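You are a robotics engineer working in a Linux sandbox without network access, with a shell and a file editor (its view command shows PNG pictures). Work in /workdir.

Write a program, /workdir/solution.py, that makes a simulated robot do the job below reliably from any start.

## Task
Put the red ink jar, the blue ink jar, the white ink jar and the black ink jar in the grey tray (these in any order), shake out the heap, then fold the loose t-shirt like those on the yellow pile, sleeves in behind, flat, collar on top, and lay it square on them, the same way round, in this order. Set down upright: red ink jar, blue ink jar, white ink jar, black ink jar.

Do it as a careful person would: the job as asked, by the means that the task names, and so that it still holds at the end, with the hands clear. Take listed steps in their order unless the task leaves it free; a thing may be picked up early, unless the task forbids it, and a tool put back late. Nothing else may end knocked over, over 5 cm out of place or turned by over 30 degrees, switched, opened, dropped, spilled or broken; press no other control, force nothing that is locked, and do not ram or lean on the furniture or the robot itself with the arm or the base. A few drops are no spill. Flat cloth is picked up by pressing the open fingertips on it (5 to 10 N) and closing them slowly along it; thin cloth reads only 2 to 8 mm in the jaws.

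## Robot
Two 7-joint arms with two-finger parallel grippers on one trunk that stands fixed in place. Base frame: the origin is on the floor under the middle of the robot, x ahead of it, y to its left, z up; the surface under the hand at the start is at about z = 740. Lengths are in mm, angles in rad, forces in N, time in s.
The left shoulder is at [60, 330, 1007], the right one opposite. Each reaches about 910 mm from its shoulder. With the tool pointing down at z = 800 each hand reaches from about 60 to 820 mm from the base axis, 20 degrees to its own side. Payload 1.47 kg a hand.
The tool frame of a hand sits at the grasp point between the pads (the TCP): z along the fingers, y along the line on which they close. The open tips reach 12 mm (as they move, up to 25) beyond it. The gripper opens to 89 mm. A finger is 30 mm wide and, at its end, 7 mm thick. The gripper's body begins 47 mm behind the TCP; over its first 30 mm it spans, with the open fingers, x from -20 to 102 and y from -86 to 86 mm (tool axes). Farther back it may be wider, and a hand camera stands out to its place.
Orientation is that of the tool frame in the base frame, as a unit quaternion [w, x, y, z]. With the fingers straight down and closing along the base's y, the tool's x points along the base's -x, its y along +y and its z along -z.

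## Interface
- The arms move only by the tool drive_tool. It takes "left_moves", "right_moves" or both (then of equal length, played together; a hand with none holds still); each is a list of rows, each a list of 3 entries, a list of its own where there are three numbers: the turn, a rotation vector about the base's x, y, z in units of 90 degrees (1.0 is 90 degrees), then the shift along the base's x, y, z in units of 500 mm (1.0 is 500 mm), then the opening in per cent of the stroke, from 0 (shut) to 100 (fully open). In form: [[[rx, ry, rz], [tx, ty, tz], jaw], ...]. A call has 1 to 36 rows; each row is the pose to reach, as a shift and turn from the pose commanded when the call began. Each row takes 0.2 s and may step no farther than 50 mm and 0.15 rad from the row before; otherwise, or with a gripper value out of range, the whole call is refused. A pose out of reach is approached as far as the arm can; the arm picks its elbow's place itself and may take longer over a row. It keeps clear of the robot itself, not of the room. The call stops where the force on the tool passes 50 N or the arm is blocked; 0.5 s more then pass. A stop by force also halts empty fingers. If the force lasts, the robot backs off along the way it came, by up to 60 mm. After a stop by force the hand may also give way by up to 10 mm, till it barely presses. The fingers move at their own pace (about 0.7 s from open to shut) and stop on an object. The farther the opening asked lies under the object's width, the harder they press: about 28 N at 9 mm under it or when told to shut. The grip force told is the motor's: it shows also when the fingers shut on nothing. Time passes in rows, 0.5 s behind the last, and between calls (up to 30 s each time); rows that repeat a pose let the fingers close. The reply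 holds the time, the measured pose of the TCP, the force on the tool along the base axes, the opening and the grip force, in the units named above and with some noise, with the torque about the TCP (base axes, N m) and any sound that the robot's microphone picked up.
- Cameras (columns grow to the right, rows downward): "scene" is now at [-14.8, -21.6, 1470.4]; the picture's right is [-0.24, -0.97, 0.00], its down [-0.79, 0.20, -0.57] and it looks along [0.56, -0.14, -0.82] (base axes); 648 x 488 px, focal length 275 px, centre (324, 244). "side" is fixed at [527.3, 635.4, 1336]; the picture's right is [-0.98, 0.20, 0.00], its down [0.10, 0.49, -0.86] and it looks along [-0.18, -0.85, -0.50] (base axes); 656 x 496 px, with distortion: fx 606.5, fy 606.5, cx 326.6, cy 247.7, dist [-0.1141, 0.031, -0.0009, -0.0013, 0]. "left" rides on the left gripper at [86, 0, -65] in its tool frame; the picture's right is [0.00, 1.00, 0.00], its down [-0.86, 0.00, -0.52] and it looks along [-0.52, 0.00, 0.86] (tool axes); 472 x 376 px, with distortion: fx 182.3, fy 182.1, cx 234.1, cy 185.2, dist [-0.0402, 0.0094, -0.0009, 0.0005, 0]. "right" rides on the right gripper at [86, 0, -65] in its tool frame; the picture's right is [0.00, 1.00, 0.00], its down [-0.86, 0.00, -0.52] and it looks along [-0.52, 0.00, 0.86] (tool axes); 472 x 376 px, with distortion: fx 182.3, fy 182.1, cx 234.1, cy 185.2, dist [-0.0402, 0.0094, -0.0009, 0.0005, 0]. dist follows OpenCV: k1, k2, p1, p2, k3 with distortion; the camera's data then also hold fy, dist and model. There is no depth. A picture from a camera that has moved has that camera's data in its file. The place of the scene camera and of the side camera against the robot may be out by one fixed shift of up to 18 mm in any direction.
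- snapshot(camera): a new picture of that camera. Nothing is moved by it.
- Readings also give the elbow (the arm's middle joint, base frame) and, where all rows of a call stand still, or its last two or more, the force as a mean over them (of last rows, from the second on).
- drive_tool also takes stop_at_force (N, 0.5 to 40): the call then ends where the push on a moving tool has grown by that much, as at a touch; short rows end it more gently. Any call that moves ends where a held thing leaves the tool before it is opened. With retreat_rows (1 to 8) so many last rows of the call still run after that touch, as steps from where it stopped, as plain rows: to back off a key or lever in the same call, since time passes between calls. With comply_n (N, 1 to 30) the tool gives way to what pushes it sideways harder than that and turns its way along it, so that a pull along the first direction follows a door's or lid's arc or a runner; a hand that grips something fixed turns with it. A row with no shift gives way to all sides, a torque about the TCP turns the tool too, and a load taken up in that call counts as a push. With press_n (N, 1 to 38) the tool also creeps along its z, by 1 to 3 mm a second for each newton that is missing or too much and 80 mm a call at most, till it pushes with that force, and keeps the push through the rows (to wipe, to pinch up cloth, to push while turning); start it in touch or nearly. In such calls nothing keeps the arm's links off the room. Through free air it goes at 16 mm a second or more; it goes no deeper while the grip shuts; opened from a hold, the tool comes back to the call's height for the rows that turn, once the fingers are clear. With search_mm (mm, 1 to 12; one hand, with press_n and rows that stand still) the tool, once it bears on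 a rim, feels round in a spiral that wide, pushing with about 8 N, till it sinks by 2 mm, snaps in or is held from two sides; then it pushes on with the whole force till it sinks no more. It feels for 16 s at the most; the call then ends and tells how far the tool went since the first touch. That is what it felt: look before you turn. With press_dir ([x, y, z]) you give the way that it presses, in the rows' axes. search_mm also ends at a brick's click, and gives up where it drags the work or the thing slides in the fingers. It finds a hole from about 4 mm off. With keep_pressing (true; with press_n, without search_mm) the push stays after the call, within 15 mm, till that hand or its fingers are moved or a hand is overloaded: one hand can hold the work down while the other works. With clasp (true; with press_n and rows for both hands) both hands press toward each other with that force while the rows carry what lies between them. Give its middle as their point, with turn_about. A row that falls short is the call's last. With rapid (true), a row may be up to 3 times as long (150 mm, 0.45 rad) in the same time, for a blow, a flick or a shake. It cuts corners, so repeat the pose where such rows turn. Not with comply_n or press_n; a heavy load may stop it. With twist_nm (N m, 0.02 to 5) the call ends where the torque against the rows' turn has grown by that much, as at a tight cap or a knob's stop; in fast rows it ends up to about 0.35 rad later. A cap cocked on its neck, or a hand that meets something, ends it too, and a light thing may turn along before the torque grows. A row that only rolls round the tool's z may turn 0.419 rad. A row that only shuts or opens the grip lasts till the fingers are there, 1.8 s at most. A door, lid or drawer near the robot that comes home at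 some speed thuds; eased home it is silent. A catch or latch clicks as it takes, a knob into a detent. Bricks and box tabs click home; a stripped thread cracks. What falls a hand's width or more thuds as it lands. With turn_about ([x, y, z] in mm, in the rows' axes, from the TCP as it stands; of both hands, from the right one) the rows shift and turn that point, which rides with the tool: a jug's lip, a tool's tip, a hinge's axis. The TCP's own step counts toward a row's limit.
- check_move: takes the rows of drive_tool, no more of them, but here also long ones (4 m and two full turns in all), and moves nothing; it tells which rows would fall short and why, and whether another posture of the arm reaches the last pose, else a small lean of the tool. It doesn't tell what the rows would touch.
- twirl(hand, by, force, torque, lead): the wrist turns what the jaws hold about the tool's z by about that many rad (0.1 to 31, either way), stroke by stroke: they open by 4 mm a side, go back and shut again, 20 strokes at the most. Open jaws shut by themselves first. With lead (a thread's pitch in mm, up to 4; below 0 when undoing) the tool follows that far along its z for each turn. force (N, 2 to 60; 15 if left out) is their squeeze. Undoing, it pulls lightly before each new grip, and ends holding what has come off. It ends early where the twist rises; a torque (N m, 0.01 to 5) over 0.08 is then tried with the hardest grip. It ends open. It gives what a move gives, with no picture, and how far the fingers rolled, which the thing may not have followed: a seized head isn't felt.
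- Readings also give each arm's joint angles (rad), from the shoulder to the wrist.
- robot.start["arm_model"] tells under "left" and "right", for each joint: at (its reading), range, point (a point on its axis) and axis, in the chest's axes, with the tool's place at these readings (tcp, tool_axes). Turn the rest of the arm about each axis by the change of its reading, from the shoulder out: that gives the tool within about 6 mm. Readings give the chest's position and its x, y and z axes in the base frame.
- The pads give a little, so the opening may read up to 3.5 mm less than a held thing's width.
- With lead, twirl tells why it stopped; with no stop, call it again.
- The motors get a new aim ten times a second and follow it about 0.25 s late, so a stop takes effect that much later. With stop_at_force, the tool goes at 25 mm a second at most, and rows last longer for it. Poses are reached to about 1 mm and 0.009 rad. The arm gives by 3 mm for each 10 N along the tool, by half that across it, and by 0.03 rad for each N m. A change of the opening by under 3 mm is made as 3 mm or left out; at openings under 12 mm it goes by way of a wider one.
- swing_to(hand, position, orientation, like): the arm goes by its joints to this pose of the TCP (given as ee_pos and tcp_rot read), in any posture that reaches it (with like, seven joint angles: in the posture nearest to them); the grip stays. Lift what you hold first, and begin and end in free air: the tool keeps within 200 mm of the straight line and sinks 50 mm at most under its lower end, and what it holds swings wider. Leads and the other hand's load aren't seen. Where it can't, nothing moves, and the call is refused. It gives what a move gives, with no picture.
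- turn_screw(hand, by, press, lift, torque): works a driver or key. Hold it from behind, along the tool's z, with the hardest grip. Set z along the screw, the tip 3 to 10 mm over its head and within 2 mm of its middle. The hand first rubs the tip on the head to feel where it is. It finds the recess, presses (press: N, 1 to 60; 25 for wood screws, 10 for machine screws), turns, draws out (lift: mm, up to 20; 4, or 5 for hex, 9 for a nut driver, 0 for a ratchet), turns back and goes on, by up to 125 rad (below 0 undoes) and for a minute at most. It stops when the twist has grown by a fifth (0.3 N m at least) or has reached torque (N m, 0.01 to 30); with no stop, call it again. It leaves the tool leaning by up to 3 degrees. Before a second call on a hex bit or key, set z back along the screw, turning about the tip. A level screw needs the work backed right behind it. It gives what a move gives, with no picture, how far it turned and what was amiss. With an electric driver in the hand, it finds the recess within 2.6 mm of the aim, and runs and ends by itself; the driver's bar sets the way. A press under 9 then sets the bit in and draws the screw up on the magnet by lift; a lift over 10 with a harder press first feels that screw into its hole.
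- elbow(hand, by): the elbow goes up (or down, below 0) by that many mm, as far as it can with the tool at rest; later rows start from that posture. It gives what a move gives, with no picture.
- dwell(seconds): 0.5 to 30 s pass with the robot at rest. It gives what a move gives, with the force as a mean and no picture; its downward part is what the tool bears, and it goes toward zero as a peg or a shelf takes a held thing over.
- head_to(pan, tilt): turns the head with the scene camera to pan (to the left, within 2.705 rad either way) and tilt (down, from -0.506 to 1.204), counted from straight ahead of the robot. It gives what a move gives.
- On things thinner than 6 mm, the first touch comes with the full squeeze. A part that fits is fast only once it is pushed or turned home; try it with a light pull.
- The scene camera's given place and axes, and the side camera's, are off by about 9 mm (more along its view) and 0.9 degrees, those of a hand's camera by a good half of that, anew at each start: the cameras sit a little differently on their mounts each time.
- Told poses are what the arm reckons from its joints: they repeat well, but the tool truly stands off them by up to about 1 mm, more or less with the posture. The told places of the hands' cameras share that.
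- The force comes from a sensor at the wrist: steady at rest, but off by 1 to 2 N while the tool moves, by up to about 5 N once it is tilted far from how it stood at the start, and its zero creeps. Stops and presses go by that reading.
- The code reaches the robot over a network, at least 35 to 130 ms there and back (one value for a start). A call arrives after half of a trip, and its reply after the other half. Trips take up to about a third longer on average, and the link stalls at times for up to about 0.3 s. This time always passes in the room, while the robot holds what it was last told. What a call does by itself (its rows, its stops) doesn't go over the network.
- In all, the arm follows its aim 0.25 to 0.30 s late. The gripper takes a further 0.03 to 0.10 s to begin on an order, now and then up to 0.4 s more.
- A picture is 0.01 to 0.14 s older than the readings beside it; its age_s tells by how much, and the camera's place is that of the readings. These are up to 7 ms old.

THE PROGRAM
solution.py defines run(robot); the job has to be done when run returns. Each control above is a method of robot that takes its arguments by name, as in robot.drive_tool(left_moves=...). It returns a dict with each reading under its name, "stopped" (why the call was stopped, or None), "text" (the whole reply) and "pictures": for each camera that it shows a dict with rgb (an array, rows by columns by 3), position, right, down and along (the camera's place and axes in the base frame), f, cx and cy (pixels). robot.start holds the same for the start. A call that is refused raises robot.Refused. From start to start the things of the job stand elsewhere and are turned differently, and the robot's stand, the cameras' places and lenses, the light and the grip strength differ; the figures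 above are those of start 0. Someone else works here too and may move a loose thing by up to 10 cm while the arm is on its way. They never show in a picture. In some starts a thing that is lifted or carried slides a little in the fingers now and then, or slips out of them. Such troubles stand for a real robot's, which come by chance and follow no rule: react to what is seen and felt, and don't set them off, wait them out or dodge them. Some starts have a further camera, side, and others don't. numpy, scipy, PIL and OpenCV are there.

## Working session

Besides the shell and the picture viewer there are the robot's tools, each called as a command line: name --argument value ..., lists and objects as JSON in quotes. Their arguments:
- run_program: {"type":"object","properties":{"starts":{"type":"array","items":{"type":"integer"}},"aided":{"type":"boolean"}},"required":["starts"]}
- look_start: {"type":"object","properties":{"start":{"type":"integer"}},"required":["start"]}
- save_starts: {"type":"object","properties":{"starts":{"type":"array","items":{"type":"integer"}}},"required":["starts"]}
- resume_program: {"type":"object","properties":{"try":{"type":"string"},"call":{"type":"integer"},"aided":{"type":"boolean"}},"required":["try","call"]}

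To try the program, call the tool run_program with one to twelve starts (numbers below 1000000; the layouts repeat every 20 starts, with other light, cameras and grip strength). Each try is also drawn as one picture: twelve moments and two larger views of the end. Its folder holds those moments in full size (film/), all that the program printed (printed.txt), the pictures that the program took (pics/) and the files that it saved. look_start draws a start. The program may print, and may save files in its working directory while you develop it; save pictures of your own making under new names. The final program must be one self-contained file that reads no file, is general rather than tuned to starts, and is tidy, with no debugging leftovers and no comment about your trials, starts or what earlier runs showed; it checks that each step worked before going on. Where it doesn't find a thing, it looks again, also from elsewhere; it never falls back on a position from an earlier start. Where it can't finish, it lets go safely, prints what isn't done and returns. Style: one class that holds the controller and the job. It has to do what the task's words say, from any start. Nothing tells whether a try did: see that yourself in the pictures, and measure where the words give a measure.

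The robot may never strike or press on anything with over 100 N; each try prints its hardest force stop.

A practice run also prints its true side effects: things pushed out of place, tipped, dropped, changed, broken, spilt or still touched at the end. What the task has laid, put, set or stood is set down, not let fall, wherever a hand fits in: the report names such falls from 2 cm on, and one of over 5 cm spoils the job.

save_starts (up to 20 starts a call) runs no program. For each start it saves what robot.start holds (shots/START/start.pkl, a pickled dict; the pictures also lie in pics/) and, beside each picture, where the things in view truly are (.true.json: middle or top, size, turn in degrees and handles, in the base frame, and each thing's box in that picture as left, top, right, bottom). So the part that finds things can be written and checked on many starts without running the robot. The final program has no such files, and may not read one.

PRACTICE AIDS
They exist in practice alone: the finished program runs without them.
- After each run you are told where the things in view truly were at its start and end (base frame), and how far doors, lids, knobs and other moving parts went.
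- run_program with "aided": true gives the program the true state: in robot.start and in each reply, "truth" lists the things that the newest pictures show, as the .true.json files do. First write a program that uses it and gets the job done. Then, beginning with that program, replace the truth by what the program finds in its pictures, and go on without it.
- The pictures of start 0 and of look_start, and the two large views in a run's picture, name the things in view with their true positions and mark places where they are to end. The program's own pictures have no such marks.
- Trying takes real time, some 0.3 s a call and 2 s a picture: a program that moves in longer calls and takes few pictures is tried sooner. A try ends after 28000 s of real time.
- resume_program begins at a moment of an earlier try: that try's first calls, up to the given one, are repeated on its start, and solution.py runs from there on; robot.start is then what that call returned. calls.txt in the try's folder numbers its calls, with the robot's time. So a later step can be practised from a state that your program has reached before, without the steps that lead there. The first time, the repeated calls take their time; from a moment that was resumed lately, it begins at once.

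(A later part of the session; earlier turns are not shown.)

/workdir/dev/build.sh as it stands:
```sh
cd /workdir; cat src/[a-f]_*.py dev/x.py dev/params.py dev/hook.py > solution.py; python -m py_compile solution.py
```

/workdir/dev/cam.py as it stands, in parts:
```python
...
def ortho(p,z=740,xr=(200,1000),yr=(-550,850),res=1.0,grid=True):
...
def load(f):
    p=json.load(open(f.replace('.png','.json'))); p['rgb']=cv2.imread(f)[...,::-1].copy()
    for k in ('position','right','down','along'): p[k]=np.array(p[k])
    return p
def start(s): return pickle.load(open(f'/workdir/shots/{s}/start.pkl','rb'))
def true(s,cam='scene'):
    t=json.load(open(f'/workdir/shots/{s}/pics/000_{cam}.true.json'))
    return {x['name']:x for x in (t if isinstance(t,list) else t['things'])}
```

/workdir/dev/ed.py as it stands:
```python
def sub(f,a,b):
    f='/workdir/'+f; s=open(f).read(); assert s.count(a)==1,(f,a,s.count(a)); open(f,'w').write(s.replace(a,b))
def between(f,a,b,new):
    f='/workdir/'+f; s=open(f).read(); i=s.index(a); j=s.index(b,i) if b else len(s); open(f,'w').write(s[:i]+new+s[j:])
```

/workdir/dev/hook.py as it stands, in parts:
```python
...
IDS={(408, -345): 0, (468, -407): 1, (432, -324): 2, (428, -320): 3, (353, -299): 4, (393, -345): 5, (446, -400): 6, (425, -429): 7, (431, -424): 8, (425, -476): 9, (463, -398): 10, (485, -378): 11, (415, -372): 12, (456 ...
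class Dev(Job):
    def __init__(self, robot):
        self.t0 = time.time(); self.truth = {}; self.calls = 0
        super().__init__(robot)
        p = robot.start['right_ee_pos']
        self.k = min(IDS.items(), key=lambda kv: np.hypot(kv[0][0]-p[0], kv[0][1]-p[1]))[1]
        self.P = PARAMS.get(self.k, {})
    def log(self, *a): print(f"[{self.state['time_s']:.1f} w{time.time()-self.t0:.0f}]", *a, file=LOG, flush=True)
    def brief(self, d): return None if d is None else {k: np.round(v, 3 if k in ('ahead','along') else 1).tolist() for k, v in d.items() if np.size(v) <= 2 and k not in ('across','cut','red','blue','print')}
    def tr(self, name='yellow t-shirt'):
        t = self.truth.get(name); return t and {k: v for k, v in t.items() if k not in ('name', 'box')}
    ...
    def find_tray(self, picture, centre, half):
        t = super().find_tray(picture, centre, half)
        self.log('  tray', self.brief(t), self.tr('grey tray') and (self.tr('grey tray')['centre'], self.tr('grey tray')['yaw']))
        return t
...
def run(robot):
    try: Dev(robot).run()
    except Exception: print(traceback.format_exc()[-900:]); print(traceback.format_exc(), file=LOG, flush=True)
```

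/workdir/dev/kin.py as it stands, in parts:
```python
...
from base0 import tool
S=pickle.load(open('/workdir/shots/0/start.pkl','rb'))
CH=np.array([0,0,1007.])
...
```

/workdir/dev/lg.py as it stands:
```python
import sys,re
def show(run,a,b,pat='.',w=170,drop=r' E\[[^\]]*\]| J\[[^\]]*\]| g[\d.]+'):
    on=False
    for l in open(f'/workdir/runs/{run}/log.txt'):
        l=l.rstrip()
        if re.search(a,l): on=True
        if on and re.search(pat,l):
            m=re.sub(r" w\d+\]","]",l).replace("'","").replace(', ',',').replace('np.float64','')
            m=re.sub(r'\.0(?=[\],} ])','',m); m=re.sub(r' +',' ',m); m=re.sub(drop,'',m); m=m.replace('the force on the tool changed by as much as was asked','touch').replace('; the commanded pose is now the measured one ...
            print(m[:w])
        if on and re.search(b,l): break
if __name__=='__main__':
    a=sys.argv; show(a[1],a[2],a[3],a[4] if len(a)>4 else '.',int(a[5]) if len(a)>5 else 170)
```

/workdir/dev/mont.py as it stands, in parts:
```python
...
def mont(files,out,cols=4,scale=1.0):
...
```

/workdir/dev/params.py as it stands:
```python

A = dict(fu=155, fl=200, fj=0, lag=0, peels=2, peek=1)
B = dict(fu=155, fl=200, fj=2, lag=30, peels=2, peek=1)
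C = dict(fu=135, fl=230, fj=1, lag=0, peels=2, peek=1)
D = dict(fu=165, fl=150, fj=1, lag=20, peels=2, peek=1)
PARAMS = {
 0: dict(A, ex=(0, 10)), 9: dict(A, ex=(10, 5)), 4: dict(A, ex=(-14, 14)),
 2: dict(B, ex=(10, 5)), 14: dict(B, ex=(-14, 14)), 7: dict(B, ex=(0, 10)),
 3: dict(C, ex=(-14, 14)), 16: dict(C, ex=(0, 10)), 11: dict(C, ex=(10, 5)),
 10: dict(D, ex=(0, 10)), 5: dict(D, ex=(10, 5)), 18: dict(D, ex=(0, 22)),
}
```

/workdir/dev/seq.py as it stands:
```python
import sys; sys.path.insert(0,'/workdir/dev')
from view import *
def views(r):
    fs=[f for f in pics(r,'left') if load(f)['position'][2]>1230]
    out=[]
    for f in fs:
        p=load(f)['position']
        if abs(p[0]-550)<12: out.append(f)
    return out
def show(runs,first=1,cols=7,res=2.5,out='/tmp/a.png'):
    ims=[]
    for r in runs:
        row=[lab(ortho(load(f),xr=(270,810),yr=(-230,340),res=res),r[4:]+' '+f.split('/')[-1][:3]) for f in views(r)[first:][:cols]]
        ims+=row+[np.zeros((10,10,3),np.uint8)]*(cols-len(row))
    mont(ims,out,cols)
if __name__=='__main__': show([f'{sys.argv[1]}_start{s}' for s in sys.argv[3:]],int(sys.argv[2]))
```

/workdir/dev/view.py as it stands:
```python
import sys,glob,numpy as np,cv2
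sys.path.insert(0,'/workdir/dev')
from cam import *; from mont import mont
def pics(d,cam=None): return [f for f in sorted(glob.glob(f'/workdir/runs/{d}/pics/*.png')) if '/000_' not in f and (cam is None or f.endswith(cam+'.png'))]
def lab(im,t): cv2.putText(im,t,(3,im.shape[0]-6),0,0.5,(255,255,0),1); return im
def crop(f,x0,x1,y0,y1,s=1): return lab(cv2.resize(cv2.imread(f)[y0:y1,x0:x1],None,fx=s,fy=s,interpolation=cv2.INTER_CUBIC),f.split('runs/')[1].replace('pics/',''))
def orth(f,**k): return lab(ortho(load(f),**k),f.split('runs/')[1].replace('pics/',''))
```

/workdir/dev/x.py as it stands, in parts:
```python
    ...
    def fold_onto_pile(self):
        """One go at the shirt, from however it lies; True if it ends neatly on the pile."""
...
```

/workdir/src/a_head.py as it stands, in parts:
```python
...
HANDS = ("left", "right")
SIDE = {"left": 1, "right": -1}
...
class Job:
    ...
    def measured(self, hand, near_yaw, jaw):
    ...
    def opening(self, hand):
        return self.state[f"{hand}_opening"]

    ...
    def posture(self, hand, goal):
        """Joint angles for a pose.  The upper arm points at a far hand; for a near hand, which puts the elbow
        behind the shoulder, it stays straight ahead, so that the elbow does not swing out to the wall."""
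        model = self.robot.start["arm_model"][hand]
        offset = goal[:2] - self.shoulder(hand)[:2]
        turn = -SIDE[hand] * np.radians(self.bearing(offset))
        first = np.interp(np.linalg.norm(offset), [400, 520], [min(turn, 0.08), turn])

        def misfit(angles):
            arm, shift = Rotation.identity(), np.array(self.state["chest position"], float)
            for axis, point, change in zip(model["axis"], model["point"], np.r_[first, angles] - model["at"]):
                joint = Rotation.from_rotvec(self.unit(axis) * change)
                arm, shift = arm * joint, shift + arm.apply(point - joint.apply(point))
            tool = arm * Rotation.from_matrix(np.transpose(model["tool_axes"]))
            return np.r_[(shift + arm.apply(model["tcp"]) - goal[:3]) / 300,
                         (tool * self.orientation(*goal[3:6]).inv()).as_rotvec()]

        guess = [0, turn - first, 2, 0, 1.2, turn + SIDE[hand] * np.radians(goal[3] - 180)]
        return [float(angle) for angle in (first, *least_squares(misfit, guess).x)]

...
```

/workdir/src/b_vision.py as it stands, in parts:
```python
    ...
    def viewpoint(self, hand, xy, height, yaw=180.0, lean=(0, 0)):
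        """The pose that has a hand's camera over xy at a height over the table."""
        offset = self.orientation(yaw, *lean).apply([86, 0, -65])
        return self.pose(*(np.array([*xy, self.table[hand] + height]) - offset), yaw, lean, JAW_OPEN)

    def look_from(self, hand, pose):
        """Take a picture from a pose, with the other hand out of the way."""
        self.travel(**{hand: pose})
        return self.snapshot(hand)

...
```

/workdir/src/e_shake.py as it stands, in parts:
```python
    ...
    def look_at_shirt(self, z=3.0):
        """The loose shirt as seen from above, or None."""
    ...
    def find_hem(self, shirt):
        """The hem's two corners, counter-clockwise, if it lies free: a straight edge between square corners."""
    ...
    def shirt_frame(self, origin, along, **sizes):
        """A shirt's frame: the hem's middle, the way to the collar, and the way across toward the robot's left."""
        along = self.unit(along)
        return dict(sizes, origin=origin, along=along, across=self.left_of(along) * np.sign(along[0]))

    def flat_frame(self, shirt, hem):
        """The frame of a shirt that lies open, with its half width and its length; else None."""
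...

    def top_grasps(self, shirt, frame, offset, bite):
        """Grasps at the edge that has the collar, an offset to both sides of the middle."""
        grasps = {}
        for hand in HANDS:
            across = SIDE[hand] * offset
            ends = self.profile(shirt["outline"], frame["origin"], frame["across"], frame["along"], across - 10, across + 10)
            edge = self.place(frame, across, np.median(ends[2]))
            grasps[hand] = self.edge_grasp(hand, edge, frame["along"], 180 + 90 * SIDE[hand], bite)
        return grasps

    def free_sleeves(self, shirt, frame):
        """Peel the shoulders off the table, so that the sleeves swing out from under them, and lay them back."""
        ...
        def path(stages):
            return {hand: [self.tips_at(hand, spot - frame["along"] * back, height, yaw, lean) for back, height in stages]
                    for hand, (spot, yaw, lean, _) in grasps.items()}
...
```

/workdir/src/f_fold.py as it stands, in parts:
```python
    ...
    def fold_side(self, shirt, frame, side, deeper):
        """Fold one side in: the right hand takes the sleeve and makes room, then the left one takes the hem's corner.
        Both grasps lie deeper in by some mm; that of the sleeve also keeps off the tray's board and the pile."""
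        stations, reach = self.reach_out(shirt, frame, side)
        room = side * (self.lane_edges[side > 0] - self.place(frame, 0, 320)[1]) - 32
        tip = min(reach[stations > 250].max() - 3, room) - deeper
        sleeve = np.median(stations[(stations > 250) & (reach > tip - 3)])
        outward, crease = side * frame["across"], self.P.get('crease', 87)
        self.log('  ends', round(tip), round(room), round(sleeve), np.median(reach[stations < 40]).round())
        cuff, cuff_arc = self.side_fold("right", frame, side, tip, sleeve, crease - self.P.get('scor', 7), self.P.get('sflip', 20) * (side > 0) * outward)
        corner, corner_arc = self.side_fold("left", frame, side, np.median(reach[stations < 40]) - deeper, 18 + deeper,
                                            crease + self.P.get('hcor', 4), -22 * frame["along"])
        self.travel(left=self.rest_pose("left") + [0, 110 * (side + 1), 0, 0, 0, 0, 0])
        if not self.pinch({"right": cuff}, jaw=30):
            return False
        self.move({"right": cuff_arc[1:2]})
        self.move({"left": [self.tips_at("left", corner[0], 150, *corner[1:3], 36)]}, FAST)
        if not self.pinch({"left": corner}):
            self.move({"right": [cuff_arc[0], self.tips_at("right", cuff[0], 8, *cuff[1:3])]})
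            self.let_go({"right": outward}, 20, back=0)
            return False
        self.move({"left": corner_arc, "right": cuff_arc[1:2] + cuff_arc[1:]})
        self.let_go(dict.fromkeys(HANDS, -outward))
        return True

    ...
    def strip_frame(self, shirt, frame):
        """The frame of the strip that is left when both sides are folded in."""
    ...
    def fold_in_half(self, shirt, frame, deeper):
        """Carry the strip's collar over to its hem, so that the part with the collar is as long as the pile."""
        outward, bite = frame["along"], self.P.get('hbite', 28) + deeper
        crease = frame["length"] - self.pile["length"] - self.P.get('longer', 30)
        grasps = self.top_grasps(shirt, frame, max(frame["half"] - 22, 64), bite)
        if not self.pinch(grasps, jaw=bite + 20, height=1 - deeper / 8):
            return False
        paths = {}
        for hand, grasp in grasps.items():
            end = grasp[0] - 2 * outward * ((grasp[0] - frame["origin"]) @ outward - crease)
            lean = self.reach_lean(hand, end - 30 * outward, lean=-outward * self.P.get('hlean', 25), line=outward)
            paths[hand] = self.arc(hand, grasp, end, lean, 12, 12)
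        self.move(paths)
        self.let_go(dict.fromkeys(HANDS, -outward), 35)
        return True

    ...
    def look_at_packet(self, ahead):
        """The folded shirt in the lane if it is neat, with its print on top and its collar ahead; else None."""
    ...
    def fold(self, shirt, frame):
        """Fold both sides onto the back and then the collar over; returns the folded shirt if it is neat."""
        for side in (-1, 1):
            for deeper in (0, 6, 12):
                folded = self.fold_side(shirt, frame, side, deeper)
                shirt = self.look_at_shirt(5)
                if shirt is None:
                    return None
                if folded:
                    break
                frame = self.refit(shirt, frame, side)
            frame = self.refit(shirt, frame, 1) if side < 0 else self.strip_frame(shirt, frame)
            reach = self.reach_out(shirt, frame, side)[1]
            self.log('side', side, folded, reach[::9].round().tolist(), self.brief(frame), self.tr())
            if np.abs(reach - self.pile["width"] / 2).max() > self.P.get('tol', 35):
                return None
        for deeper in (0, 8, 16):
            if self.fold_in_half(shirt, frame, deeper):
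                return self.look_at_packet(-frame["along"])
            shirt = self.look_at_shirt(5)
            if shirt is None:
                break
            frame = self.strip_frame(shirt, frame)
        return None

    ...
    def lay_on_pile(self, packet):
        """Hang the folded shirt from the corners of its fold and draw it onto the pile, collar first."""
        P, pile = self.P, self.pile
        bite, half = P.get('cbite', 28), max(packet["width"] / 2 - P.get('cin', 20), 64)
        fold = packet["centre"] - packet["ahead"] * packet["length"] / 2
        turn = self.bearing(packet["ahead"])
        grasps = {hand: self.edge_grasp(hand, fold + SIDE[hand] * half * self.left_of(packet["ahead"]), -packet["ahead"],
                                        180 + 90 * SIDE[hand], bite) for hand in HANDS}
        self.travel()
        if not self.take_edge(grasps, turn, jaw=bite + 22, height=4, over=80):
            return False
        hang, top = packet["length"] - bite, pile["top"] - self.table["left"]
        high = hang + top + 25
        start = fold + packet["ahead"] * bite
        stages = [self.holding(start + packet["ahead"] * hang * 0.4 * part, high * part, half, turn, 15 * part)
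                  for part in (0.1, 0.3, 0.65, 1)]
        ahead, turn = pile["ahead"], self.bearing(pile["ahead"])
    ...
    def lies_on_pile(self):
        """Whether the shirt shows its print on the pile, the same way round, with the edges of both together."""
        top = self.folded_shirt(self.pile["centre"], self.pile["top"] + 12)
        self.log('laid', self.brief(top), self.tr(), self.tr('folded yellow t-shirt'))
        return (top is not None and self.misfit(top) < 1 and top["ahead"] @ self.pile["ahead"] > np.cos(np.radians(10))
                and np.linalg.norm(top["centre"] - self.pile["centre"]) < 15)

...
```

View /tmp/a.png

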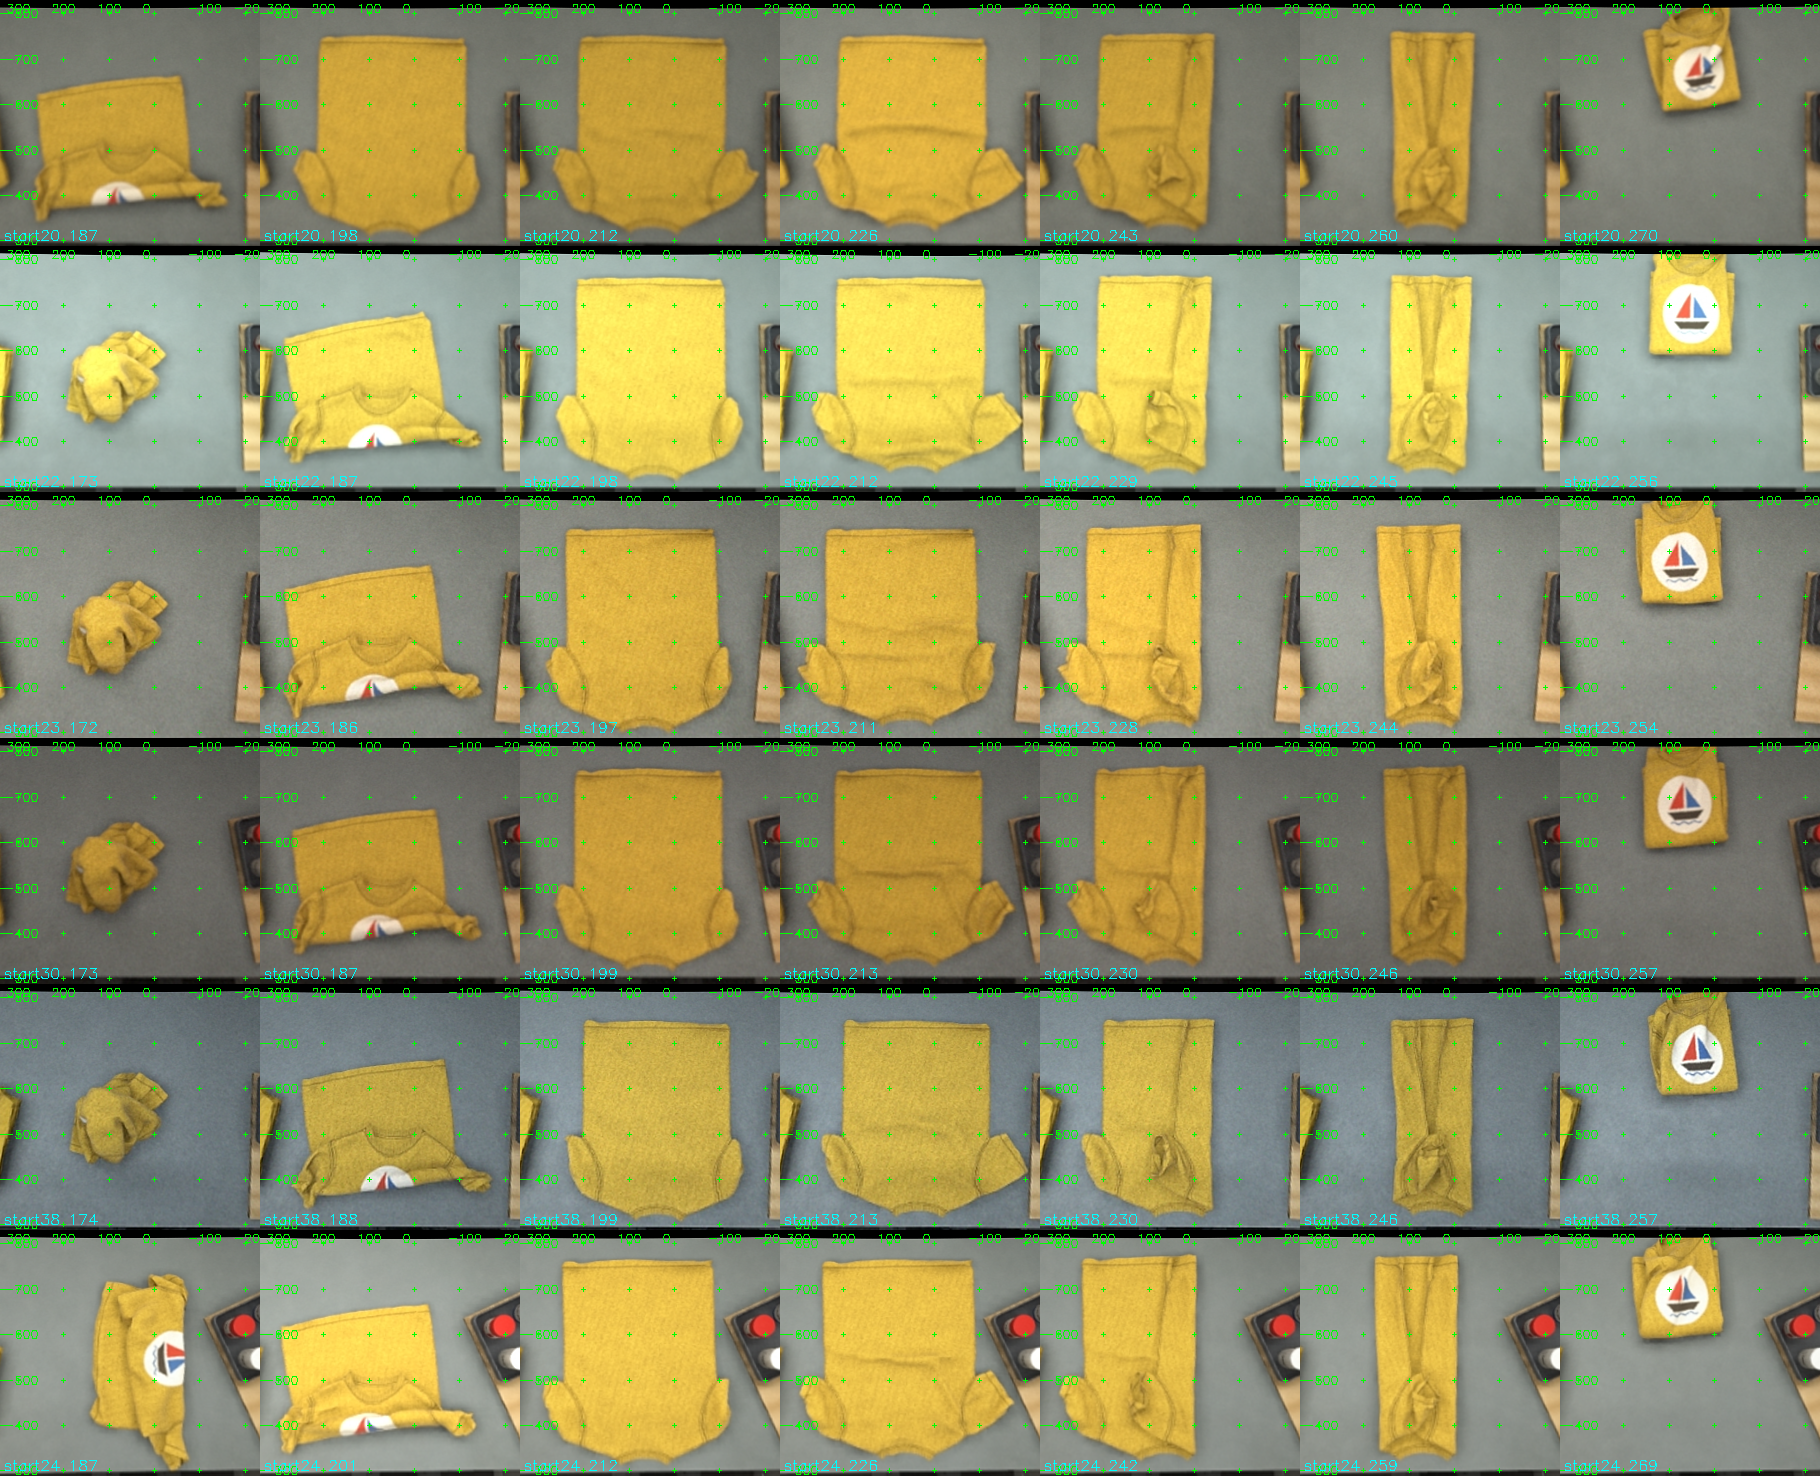

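```bash
cd /workdir; python - <<'E'
import sys; sys.path.insert(0,'dev')
from seq import *
ims=[]
for s in (22,36,38):
    r=f'013_start{s}'; v=views(r)
    for f in v[-4:-1]: ims.append(lab(ortho(load(f),xr=(310,560),yr=(-200,320),res=0.85,grid=False),r[4:]+' '+f.split('/')[-1][:3]))
for s in (22,36,38):
    f=pics(f'013_start{s}','scene')[-1]; ims.append(crop(f,160,465,130,300,2))
mont(ims,'/tmp/a.png',3)
E
```

```text
(no output)
```

View /tmp/a.png

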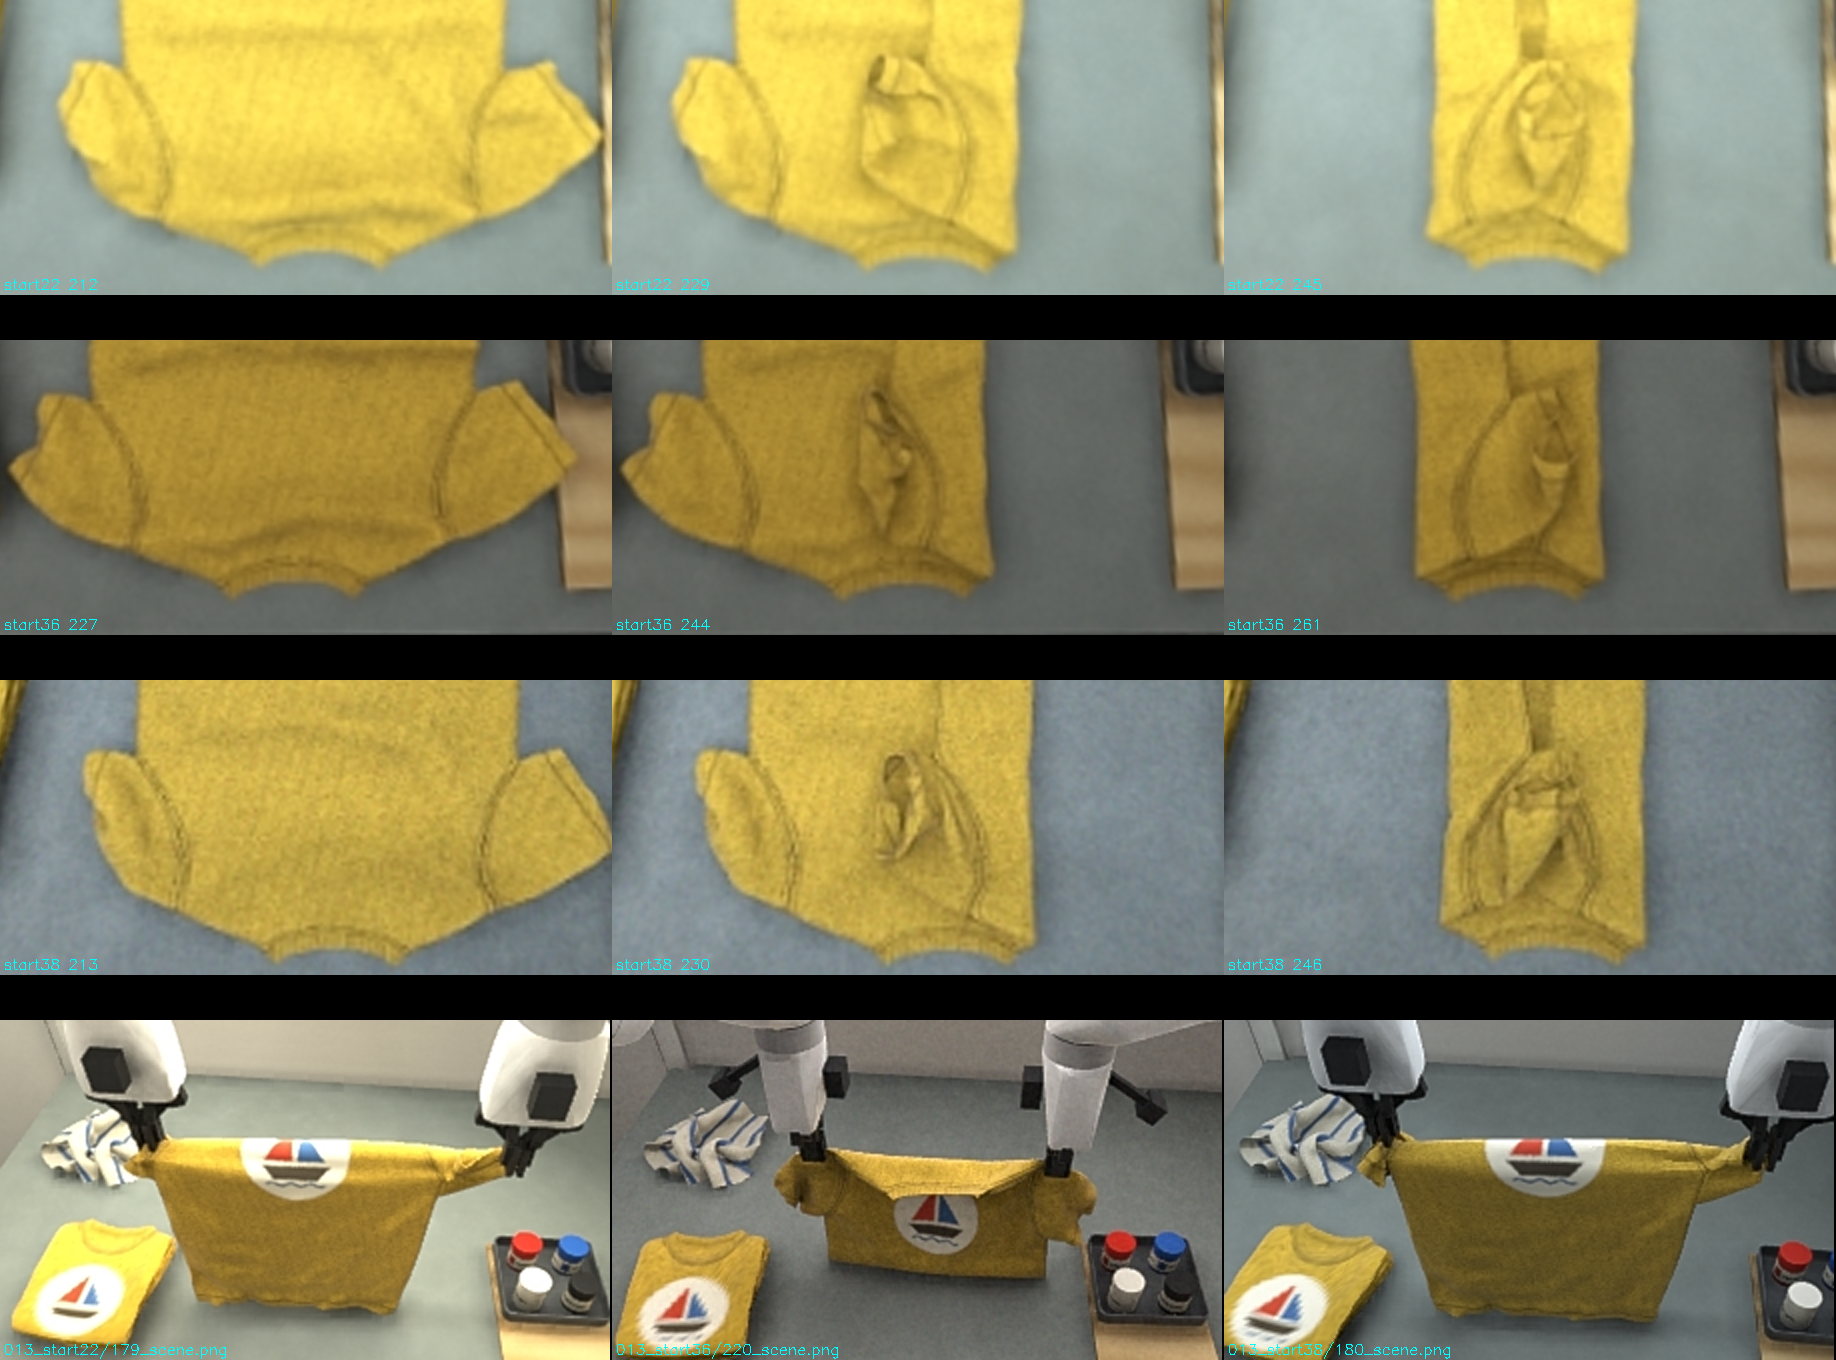

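```bash
cd /workdir; cat > dev/pk.py <<'E'
import sys; sys.path.insert(0,'/workdir/dev')
from seq import *
import re,ast
def rows(run,S,out='/tmp/a.png',res=1.25):
    ims=[]
    for s in S:
        r=f'{run}_start{s}'; v=views(r); t=open(f'/workdir/runs/{r}/log.txt').read()
        lane=float(re.findall(r'\] lane (\S+)',t)[0]); p=ast.literal_eval(re.findall(r"\] pile .*?(\{'area.*?\})",t)[-1])
        ims.append(lab(ortho(load(v[-2]),z=748,xr=(310,590),yr=(lane-125,lane+125),res=res,grid=False),str(s)))
        ims.append(ortho(load(v[-1]),z=760,xr=(550,830),yr=(lane-125,lane+125),res=res,grid=False))
        c=p['centre']; q=load(pics(r,'left')[-1]); im=ortho(q,z=797,xr=(c[0]-140,c[0]+140),yr=(c[1]-140,c[1]+140),res=res,grid=False)
        a=np.array(p['ahead']); b=np.array([-a[1],a[0]]); P=[np.array(c)+a*i*p['length']/2+b*j*p['width']/2 for i,j in((1,1),(1,-1),(-1,-1),(-1,1))]
        cv2.polylines(im,[np.int32([[(c[1]+140-y)/res,(c[0]+140-x)/res] for x,y in P])],True,(255,0,0),1); ims.append(im)
    mont(ims,out,9)
if __name__=='__main__': rows(sys.argv[1],sys.argv[2:] or sorted(int(f.split('start')[1]) for f in glob.glob(f'/workdir/runs/{sys.argv[1]}_start*')))
E
python dev/pk.py 013; cat dev/mont.py | head -14
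```

```text
import sys, cv2, numpy as np
def mont(files,out,cols=4,scale=1.0):
    ims=[cv2.imread(f) if isinstance(f,str) else f for f in files]
    ims=[cv2.resize(i,None,fx=scale,fy=scale,interpolation=cv2.INTER_AREA if scale<1 else cv2.INTER_CUBIC) for i in ims]
    h=max(i.shape[0] for i in ims); w=max(i.shape[1] for i in ims)
    rows=(len(ims)+cols-1)//cols
    M=np.zeros((rows*h,cols*w,3),np.uint8)
    for k,i in enumerate(ims):
        r,c=divmod(k,cols); M[r*h:r*h+i.shape[0],c*w:c*w+i.shape[1]]=i
        if isinstance(files[k],str): cv2.putText(M,files[k][-28:],(c*w+3,r*h+14),0,0.45,(0,255,0),1)
    cv2.imwrite(out,M)
if __name__=='__main__':
    mont(sys.argv[4:],sys.argv[1],int(sys.argv[2]),float(sys.argv[3]))
```

View /tmp/a.png

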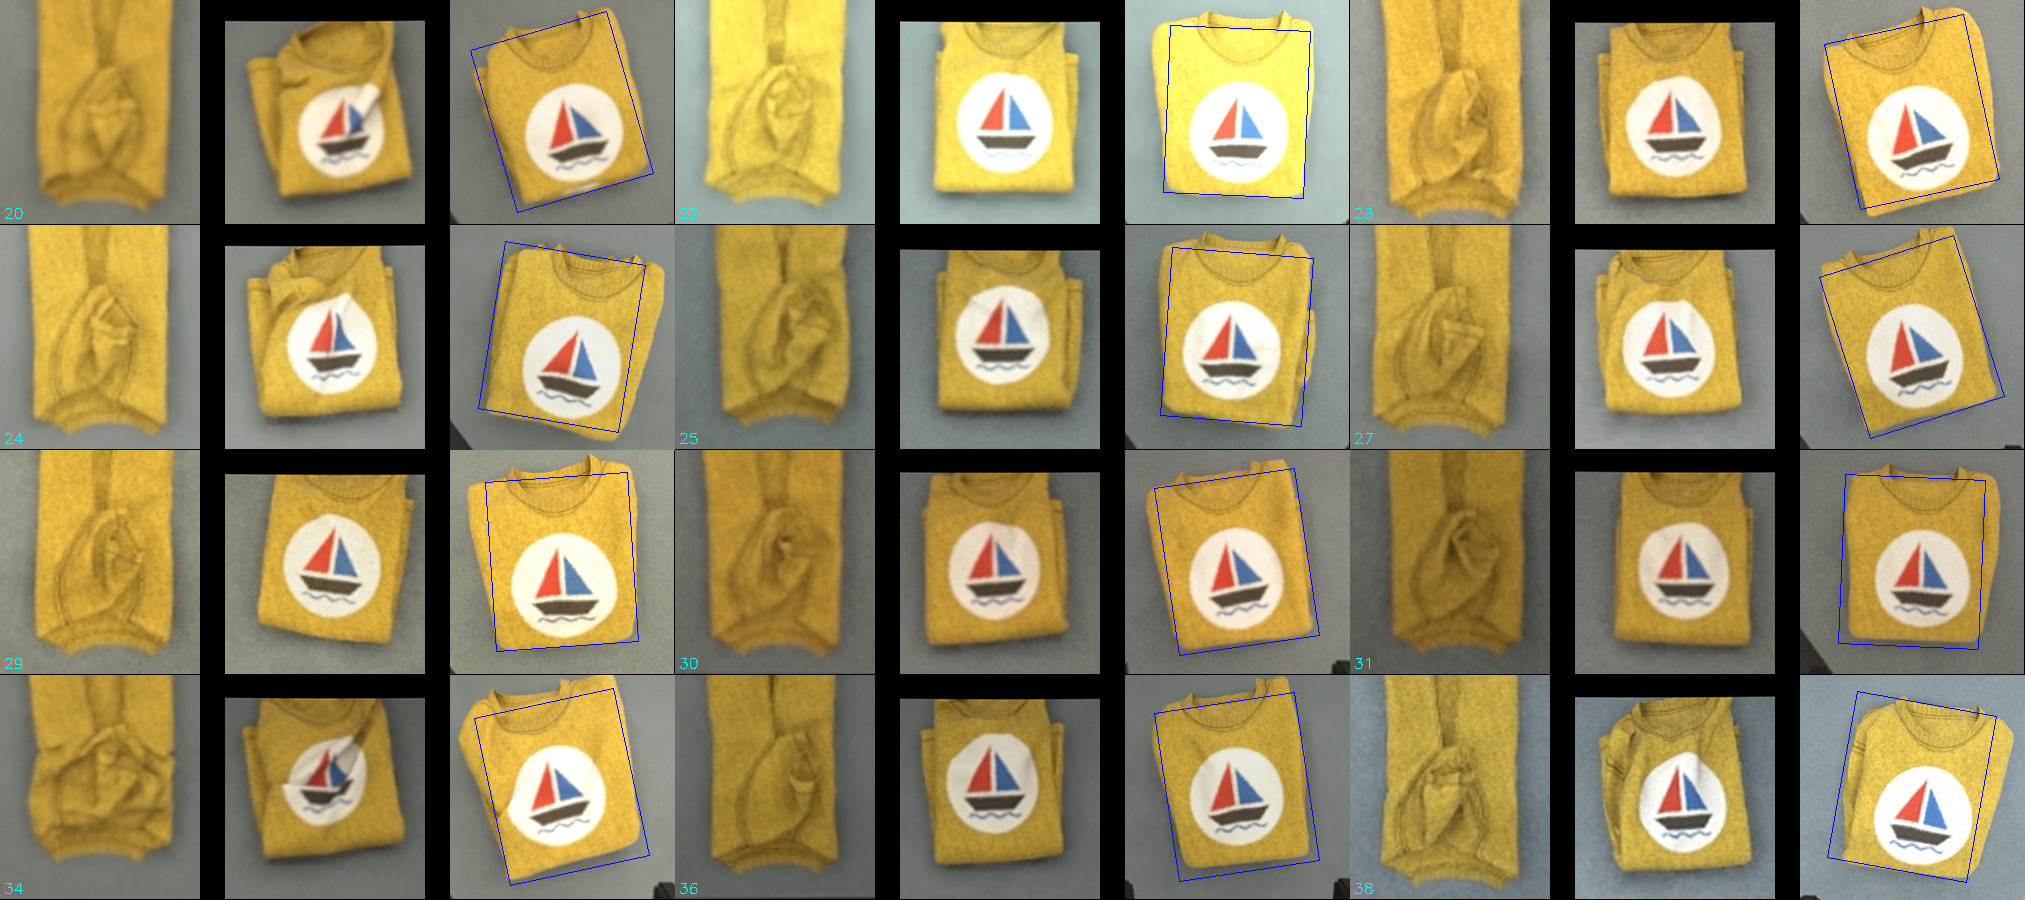

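```bash
cd /workdir; cat > dev/ho.py <<'E'
import sys,re,glob
def ho(run,pat):
  for d in sorted(glob.glob(f'/workdir/runs/{run}_start*')):
    out=[]
    for l in open(d+'/log.txt'):
        if re.search(pat,l) and '|' in l:
            m=re.findall(r'\| ([LR]) \[[^\]]*\] F\[([^,]*), ([^,]*), ([^\]]*)\] o(\S+)',l)
            if all(float(x[4])>25 for x in m): continue
            out.append(('S ' if 'SHORT' in l else '')+' '.join(f'{h}{o}/{float(z):.0f}' for h,x,y,z,o in m))
    print(d.split('start')[1],' > '.join(out))
ho(sys.argv[1],sys.argv[2])
E
python dev/ho.py 013 fold_in_half; python dev/ho.py 012 fold_in_half; python dev/lg.py 013_start24 'pinch<fold_in_half' 'let_go<fold_in' . 330
```

```text
20 L2.0/3 R4.5/8 > L2.0/-0 R3.5/1
22 L4.6/8 R2.7/8 > L4.2/2 R2.7/2
23 L3.1/8 R3.1/7 > L2.7/2 R2.7/1
24 L1.6/8 R2.0/6 > L1.6/1 R2.0/1
25 L3.9/9 R4.4/5 > L3.1/2 R3.9/0
27 L3.9/6 R3.6/5 > L2.5/2 R3.1/2
29 L3.6/9 R2.1/7 > L3.1/2 R2.1/0
30 L2.8/8 R2.1/6 > L2.3/1 R2.1/2
31 L3.6/7 R2.0/5 > L3.6/-0 R2.0/2
34 L0.0/3 R3.5/6 > L3.5/11 R3.5/7 > L2.4/-0 R3.5/1
36 L7.2/7 R6.1/7 > L3.5/1 R2.9/2
38 L3.1/5 R1.9/7 > L2.9/1 R1.9/2
0 L3.2/9 R2.2/6 > L3.2/2 R2.2/3
1 L1.9/5 R3.1/8 > L1.9/2 R2.8/1
10 
13 L2.7/7 R2.0/6 > L2.7/2 R2.0/1
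16 L2.4/7 R2.7/5 > L2.4/2 R2.7/2
2 L0.0/2 R4.0/6 > L0.0/6 R3.1/6 > L0.0/5 R2.8/7
3 
4 L3.6/8 R2.3/7 > L3.3/3 R2.0/1
5 L3.2/7 R4.5/7 > L1.5/1 R3.5/3
6 L1.9/6 R2.4/7 > L1.9/1 R2.4/3
8 L4.4/6 R2.0/8 > L4.0/2 R1.6/2
9 
[347.8] pinch<fold_in_half ok | L [344,151,778,270,0,0] F[-0.2,0.2,0.1] o48 | R [334,23,778,90,0,0] F[0.6,0.2,-0.4] o48.4
[349.6] pinch<fold_in_half ok | L [370,151,769,270,0,0] F[0.7,0.3,7.7] o1.6 | R [359,24,768,90,0,0] F[-0.7,0.2,5.8] o2
[354.5] fold_in_half<fold ok | L [764,150,777,270,25,0] F[-0.1,0,0.6] o1.6 | R [771,23,774,90,37,0] F[-0.3,0.4,0.8] o2
[356.7] let_go<fold_in_half ok | L [792,151,847,270,25,0] F[-0.3,0.4,0.5] o34.4 | R [797,22,847,90,37,0] F[0,0.2,-0.5] o35.2
```

```bash
cd /workdir; mkdir -p old/src013; cp src/* old/src013/; cat > dev/res.py <<'E'
"""write(run, what, **P): params for a resumed try"""
import re,ast,sys,pickle,os,numpy as np
def write(run,what='fold',**P):
    t=open(f'/workdir/runs/{run}/log.txt').read().replace('np.float64','')
    arr=lambda s:[float(x) for x in s.split()]
    m=re.search(r"\] RESTORED (\{.*\})",t)
    if m: R=ast.literal_eval(m.group(1))
    else:
        R=dict(table=ast.literal_eval(re.search(r"table True (\{.*?\})",t).group(1)),
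           mount=dict(right=arr(re.search(r"jars True \[(.*?)\]",t).group(1)),left=arr(re.search(r"pile True \[(.*?)\]",t).group(1))),
           pile=ast.literal_eval(re.findall(r"\] pile .*?(\{'area.*?\})",t)[-1]),lane=float(re.findall(r'\] lane (\S+)',t)[0]),
           edges=ast.literal_eval(re.findall(r'\] lane \S+ (.*)',t)[0]))
    A=pickle.load(open('/workdir/shots/0/start.pkl','rb'))['arm_model']
    A={h:{k:np.asarray(v).tolist() for k,v in d.items() if not isinstance(v,str)} for h,d in A.items() if h in('left','right')}
    open('/workdir/dev/params.py','w').write(f"\nPARAMS = {{}}\nRESUME = {R!r}\nWHAT = {what!r}\nRP = {P!r}\nARM = {A!r}\n")
    os.system('sh /workdir/dev/build.sh')
E
python - <<'E'
import sys,json,glob; sys.path.insert(0,'dev')
from ed import *
ids={}
for k in range(20):
    T={t['name']:t for f in glob.glob(f'shots/{k}/pics/*.true.json') for t in json.load(open(f))['things']}
    ids[tuple(int(v) for v in T['grey tray']['centre'][:2]+T['black ink jar']['centre'][:2])]=k
between('dev/hook.py','IDS={','class Dev',f'IDS={ids}\n')
between('dev/hook.py',"        p = robot.start['right_ee_pos']","    def log(","""        T = {t['name']: t for t in robot.start.get('truth', [])}
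        self.k = None
        if 'grey tray' in T and 'black ink jar' in T:
            p = np.r_[T['grey tray']['centre'][:2], T['black ink jar']['centre'][:2]]
            self.k = min(IDS.items(), key=lambda kv: np.linalg.norm(kv[0] - p))[1]
        self.P = PARAMS.get(self.k, PARAMS.get('all', {}))
        self.log('P', self.k, self.P)
    def resume(self):
        R = RESUME; self.P = RP; self.log('RESTORED', R); self.log('P', RP)
        if 'arm_model' not in self.robot.start: self.log('no arm model'); self.robot.start['arm_model'] = ARM
        self.table = R['table']; self.mount = {h: np.array(v) for h, v in R['mount'].items()}
        self.pile = {k: np.array(v) for k, v in R['pile'].items()}; self.pile['print'] = np.zeros((4400, 2)); self.lane = R['lane']; self.lane_edges = R['edges']
        self.aim = {h: self.measured(h, 180.0, self.opening(h)) for h in HANDS}
        self.log('pile', self.brief(self.pile)); self.log('lane', self.lane, self.lane_edges)
        getattr(self, 'do_' + WHAT)()
    def side_look(self):
        self.look_from('right', self.viewpoint('right', self.pile['centre'] + [-20, -300], 130, 260, (6, 72)))
    def do_fold(self):
        shirt = self.look_at_shirt(); frame = self.flat_frame(shirt, self.find_hem(shirt))
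        for _ in range(self.P.get('peels', 0)):
            self.free_sleeves(shirt, frame); shirt = self.look_at_shirt(); frame = self.flat_frame(shirt, self.find_hem(shirt))
        self.log('flat', self.brief(frame), self.tr())
        packet = self.fold(shirt, frame)
        if packet and self.P.get('lay', 1): self.lay_on_pile(packet); self.lies_on_pile(); self.side_look()
    def do_half(self):
        shirt = self.look_at_shirt(5); frame = self.strip_frame(shirt, self.shirt_frame(np.array([750., self.lane]), [-1, 0]))
        self.fold_in_half(shirt, frame, 0); packet = self.look_at_packet(-frame['along'])
        if packet and self.P.get('lay', 1): self.lay_on_pile(packet); self.lies_on_pile(); self.side_look()
    def do_lay(self):
        self.lay_on_pile(self.look_at_packet(np.array([1., 0]))); self.lies_on_pile(); self.side_look()
    def do_all(self):
        self.log('DONE', self.fold_onto_pile()); self.side_look()
""")
sub('dev/hook.py',"    try: Dev(robot).run()","    try: Dev(robot).resume() if 'RESUME' in globals() else Dev(robot).run()")
# leaning pinches, seam variant
sub('src/e_shake.py','def top_grasps(self, shirt, frame, offset, bite):','def top_grasps(self, shirt, frame, offset, bite, lean=0.0):')
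sub('src/e_shake.py','180 + 90 * SIDE[hand], bite)\n        return grasps','180 + 90 * SIDE[hand], bite, -lean * frame["along"])\n        return grasps')
sub('src/f_fold.py','max(frame["half"] - 22, 64), bite)','max(frame["half"] - 22, 64), bite, self.P.get(\'hl0\', 7))')
sub('src/f_fold.py','jaw=bite + 20, height=1 - deeper / 8):',"jaw=bite + 20, height=self.P.get('hh', 0)):")
sub('src/f_fold.py','''        sleeve = np.median(stations[(stations > 250) & (reach > tip - 3)])
''','''        sleeve = np.median(stations[(stations > 250) & (reach > tip - 3)])
        if self.P.get('seam'): tip, sleeve = self.P['seam']
''')
sub('src/f_fold.py','''        for deeper in (0, 8, 16):
''','''        if self.P.get('strip'): return None
        for deeper in (0, 8, 16):
''')
E
sed -n '195,200p;210,214p' runs/013_start22/calls.txt | cut -c1-150; for s in 22 36 20 24; do grep -E "ends|strip " runs/013_start$s/log.txt | grep -v '|' | cut -c1-170; done; for s in 0 4 5; do grep -E "  ends|strip " runs/012_start$s/log.txt | grep -v '|'| cut -c1-170; done
python -c "
import sys; sys.path.insert(0,'dev'); import res
res.write('013_start22',seam=(178,322),strip=1,sflip=0)"
```

```text
195 291.4 s snapshot
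196 294.4 s swing_to
197 296.1 s drive_tool
198 298.0 s drive_tool
199 299.8 s drive_tool
200 301.1 s drive_tool
210 317.9 s snapshot
211 319.9 s drive_tool
212 322.5 s drive_tool
213 327.0 s drive_tool
214 329.2 s drive_tool
[264.0 w1221]   ends 216 216 305 161.0
[291.3 w1509]   ends 207 225 295 159.0
[317.9 w1684]   strip [-80.0, -82.0, -80.0, -79.0, -76.0, -79.0, -75.0] [88.0, 90.0, 87.0, 86.0, 83.0, 85.0, 84.0]
[281.0 w1299]   ends 200 200 300 162.0
[307.0 w1499]   ends 198 198 305 161.0
[334.9 w1714]   strip [-80.0, -79.0, -78.0, -77.0, -76.0, -77.0, -78.0] [89.0, 87.0, 84.0, 81.0, 74.0, 74.0, 75.0]
[280.7 w1319]   ends 222 222 302 162.0
[308.2 w1534]   ends 207 221 288 160.0
[334.0 w1718]   strip [-86.0, -86.0, -84.0, -81.0, -82.0, -82.0, -78.0] [92.0, 88.0, 84.0, 81.0, 78.0, 79.0, 72.0]
[293.1 w1528]   ends 215 215 302 160.0
[318.3 w1738]   ends 210 219 282 161.0
[345.1 w1938]   strip [-84.0, -82.0, -78.0, -78.0, -75.0, -74.0, -73.0] [89.0, 91.0, 91.0, 88.0, 87.0, 85.0, 86.0]
[276.1 w935]   ends 211 315 161.0
[303.5 w1113]   ends 203 315 158.0
[332.3 w1305]   strip [-82.0, -80.0, -79.0, -78.0, -76.0, -75.0, -74.0] [83.0, 85.0, 83.0, 81.0, 79.0, 78.0, 82.0]
[286.9 w1298]   ends 193 345 160.0
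[311.9 w1470]   ends 206 302 159.0
[338.2 w1627]   strip [-89.0, -87.0, -83.0, -78.0, -74.0, -70.0, -68.0] [91.0, 92.0, 89.0, 87.0, 84.0, 84.0, 83.0]
[234.8 w865]   ends 208 308 161.0
[262.8 w1065]   ends 203 285 160.0
[291.8 w1250]   strip [-89.0, -89.0, -87.0, -85.0, -85.0, -85.0, -83.0] [88.0, 87.0, 83.0, 80.0, 77.0, 77.0, 76.0]
```

```bash
cd /workdir; for s in 22 36; do grep snapshot runs/013_start$s/calls.txt | tail -11 | tr '\n' ';'; echo; done
```

```text
158 218.6 s snapshot;168 240.9 s snapshot;180 264.1 s snapshot;195 291.4 s snapshot;210 317.9 s snapshot;219 338.5 s snapshot;222 340.7 s snapshot;225 343.6 s snapshot;228 347.4 s snapshot;240 374.8 s snapshot;244 382.6 s snapshot;
181 260.4 s snapshot;187 268.6 s snapshot;194 281.1 s snapshot;209 307.0 s snapshot;224 335.0 s snapshot;233 356.4 s snapshot;236 358.6 s snapshot;239 361.5 s snapshot;242 365.2 s snapshot;254 391.9 s snapshot;258 398.1 s snapshot;
```

resume_program --try "013_start22" --call 180 --aided true

```text
start 22: the program ran to its end; ended at 314 s after 32 calls; force stops 0; side effects: none; picture: runs/014_start22/film.png
truly, at the start (base frame, mm): red ink jar middle [446.0, -232.0, 774.0], turned -178.0 degrees; jar tray top [577.0, -268.0, 753.0], turned -88.0 degrees; blue ink jar middle [448.0, -312.0, 774.0], turned -138.0 degrees; white ink jar middle [374.0, -234.0, 774.0], turned -98.0 degrees; black ink jar middle [376.0, -314.0, 774.0], turned -58.0 degrees; yellow t-shirt middle [539.0, 93.0, 772.0], its own corners (two of the hem, then the upper outer ends) [[460.0, 89.0, 741.0], [532.0, 97.0, 741.0], [588.0, -5.0, 741.0], [484.0, 170.0, 741.0]], the middle of its top edge [623.0, 71.0, 745.0], 21% lying open; grey tray middle [577.0, -268.0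, 761.0], turned -88.0 degrees; jar board middle [497.0, -270.0, 744.0], turned -88.0 degrees
truly, at the end (base frame, mm): red ink jar middle [612.0, -231.0, 778.0], turned -178.0 degrees; jar tray top [577.0, -268.0, 753.0], turned -88.0 degrees; blue ink jar middle [613.0, -300.0, 778.0], turned -138.0 degrees; white ink jar middle [541.0, -234.0, 778.0], turned -98.0 degrees; black ink jar middle [543.0, -303.0, 778.0], turned -59.0 degrees; yellow t-shirt middle [530.0, 46.0, 749.0], its own corners (two of the hem, then the upper outer ends) [[753.0, 95.0, 763.0], [743.0, 12.0, 761.0], [430.0, -13.0, 764.0], [446.0, 65.0, 757.0]], the middle of its top edge [337.0, 32.0, 742.0], 47% lying open; jar board middle [497.0, -270.0, 744.0], turned -88.0 degrees; grey tray middle [577.0, -268.0, 761.0], turned -88.0 degrees
```

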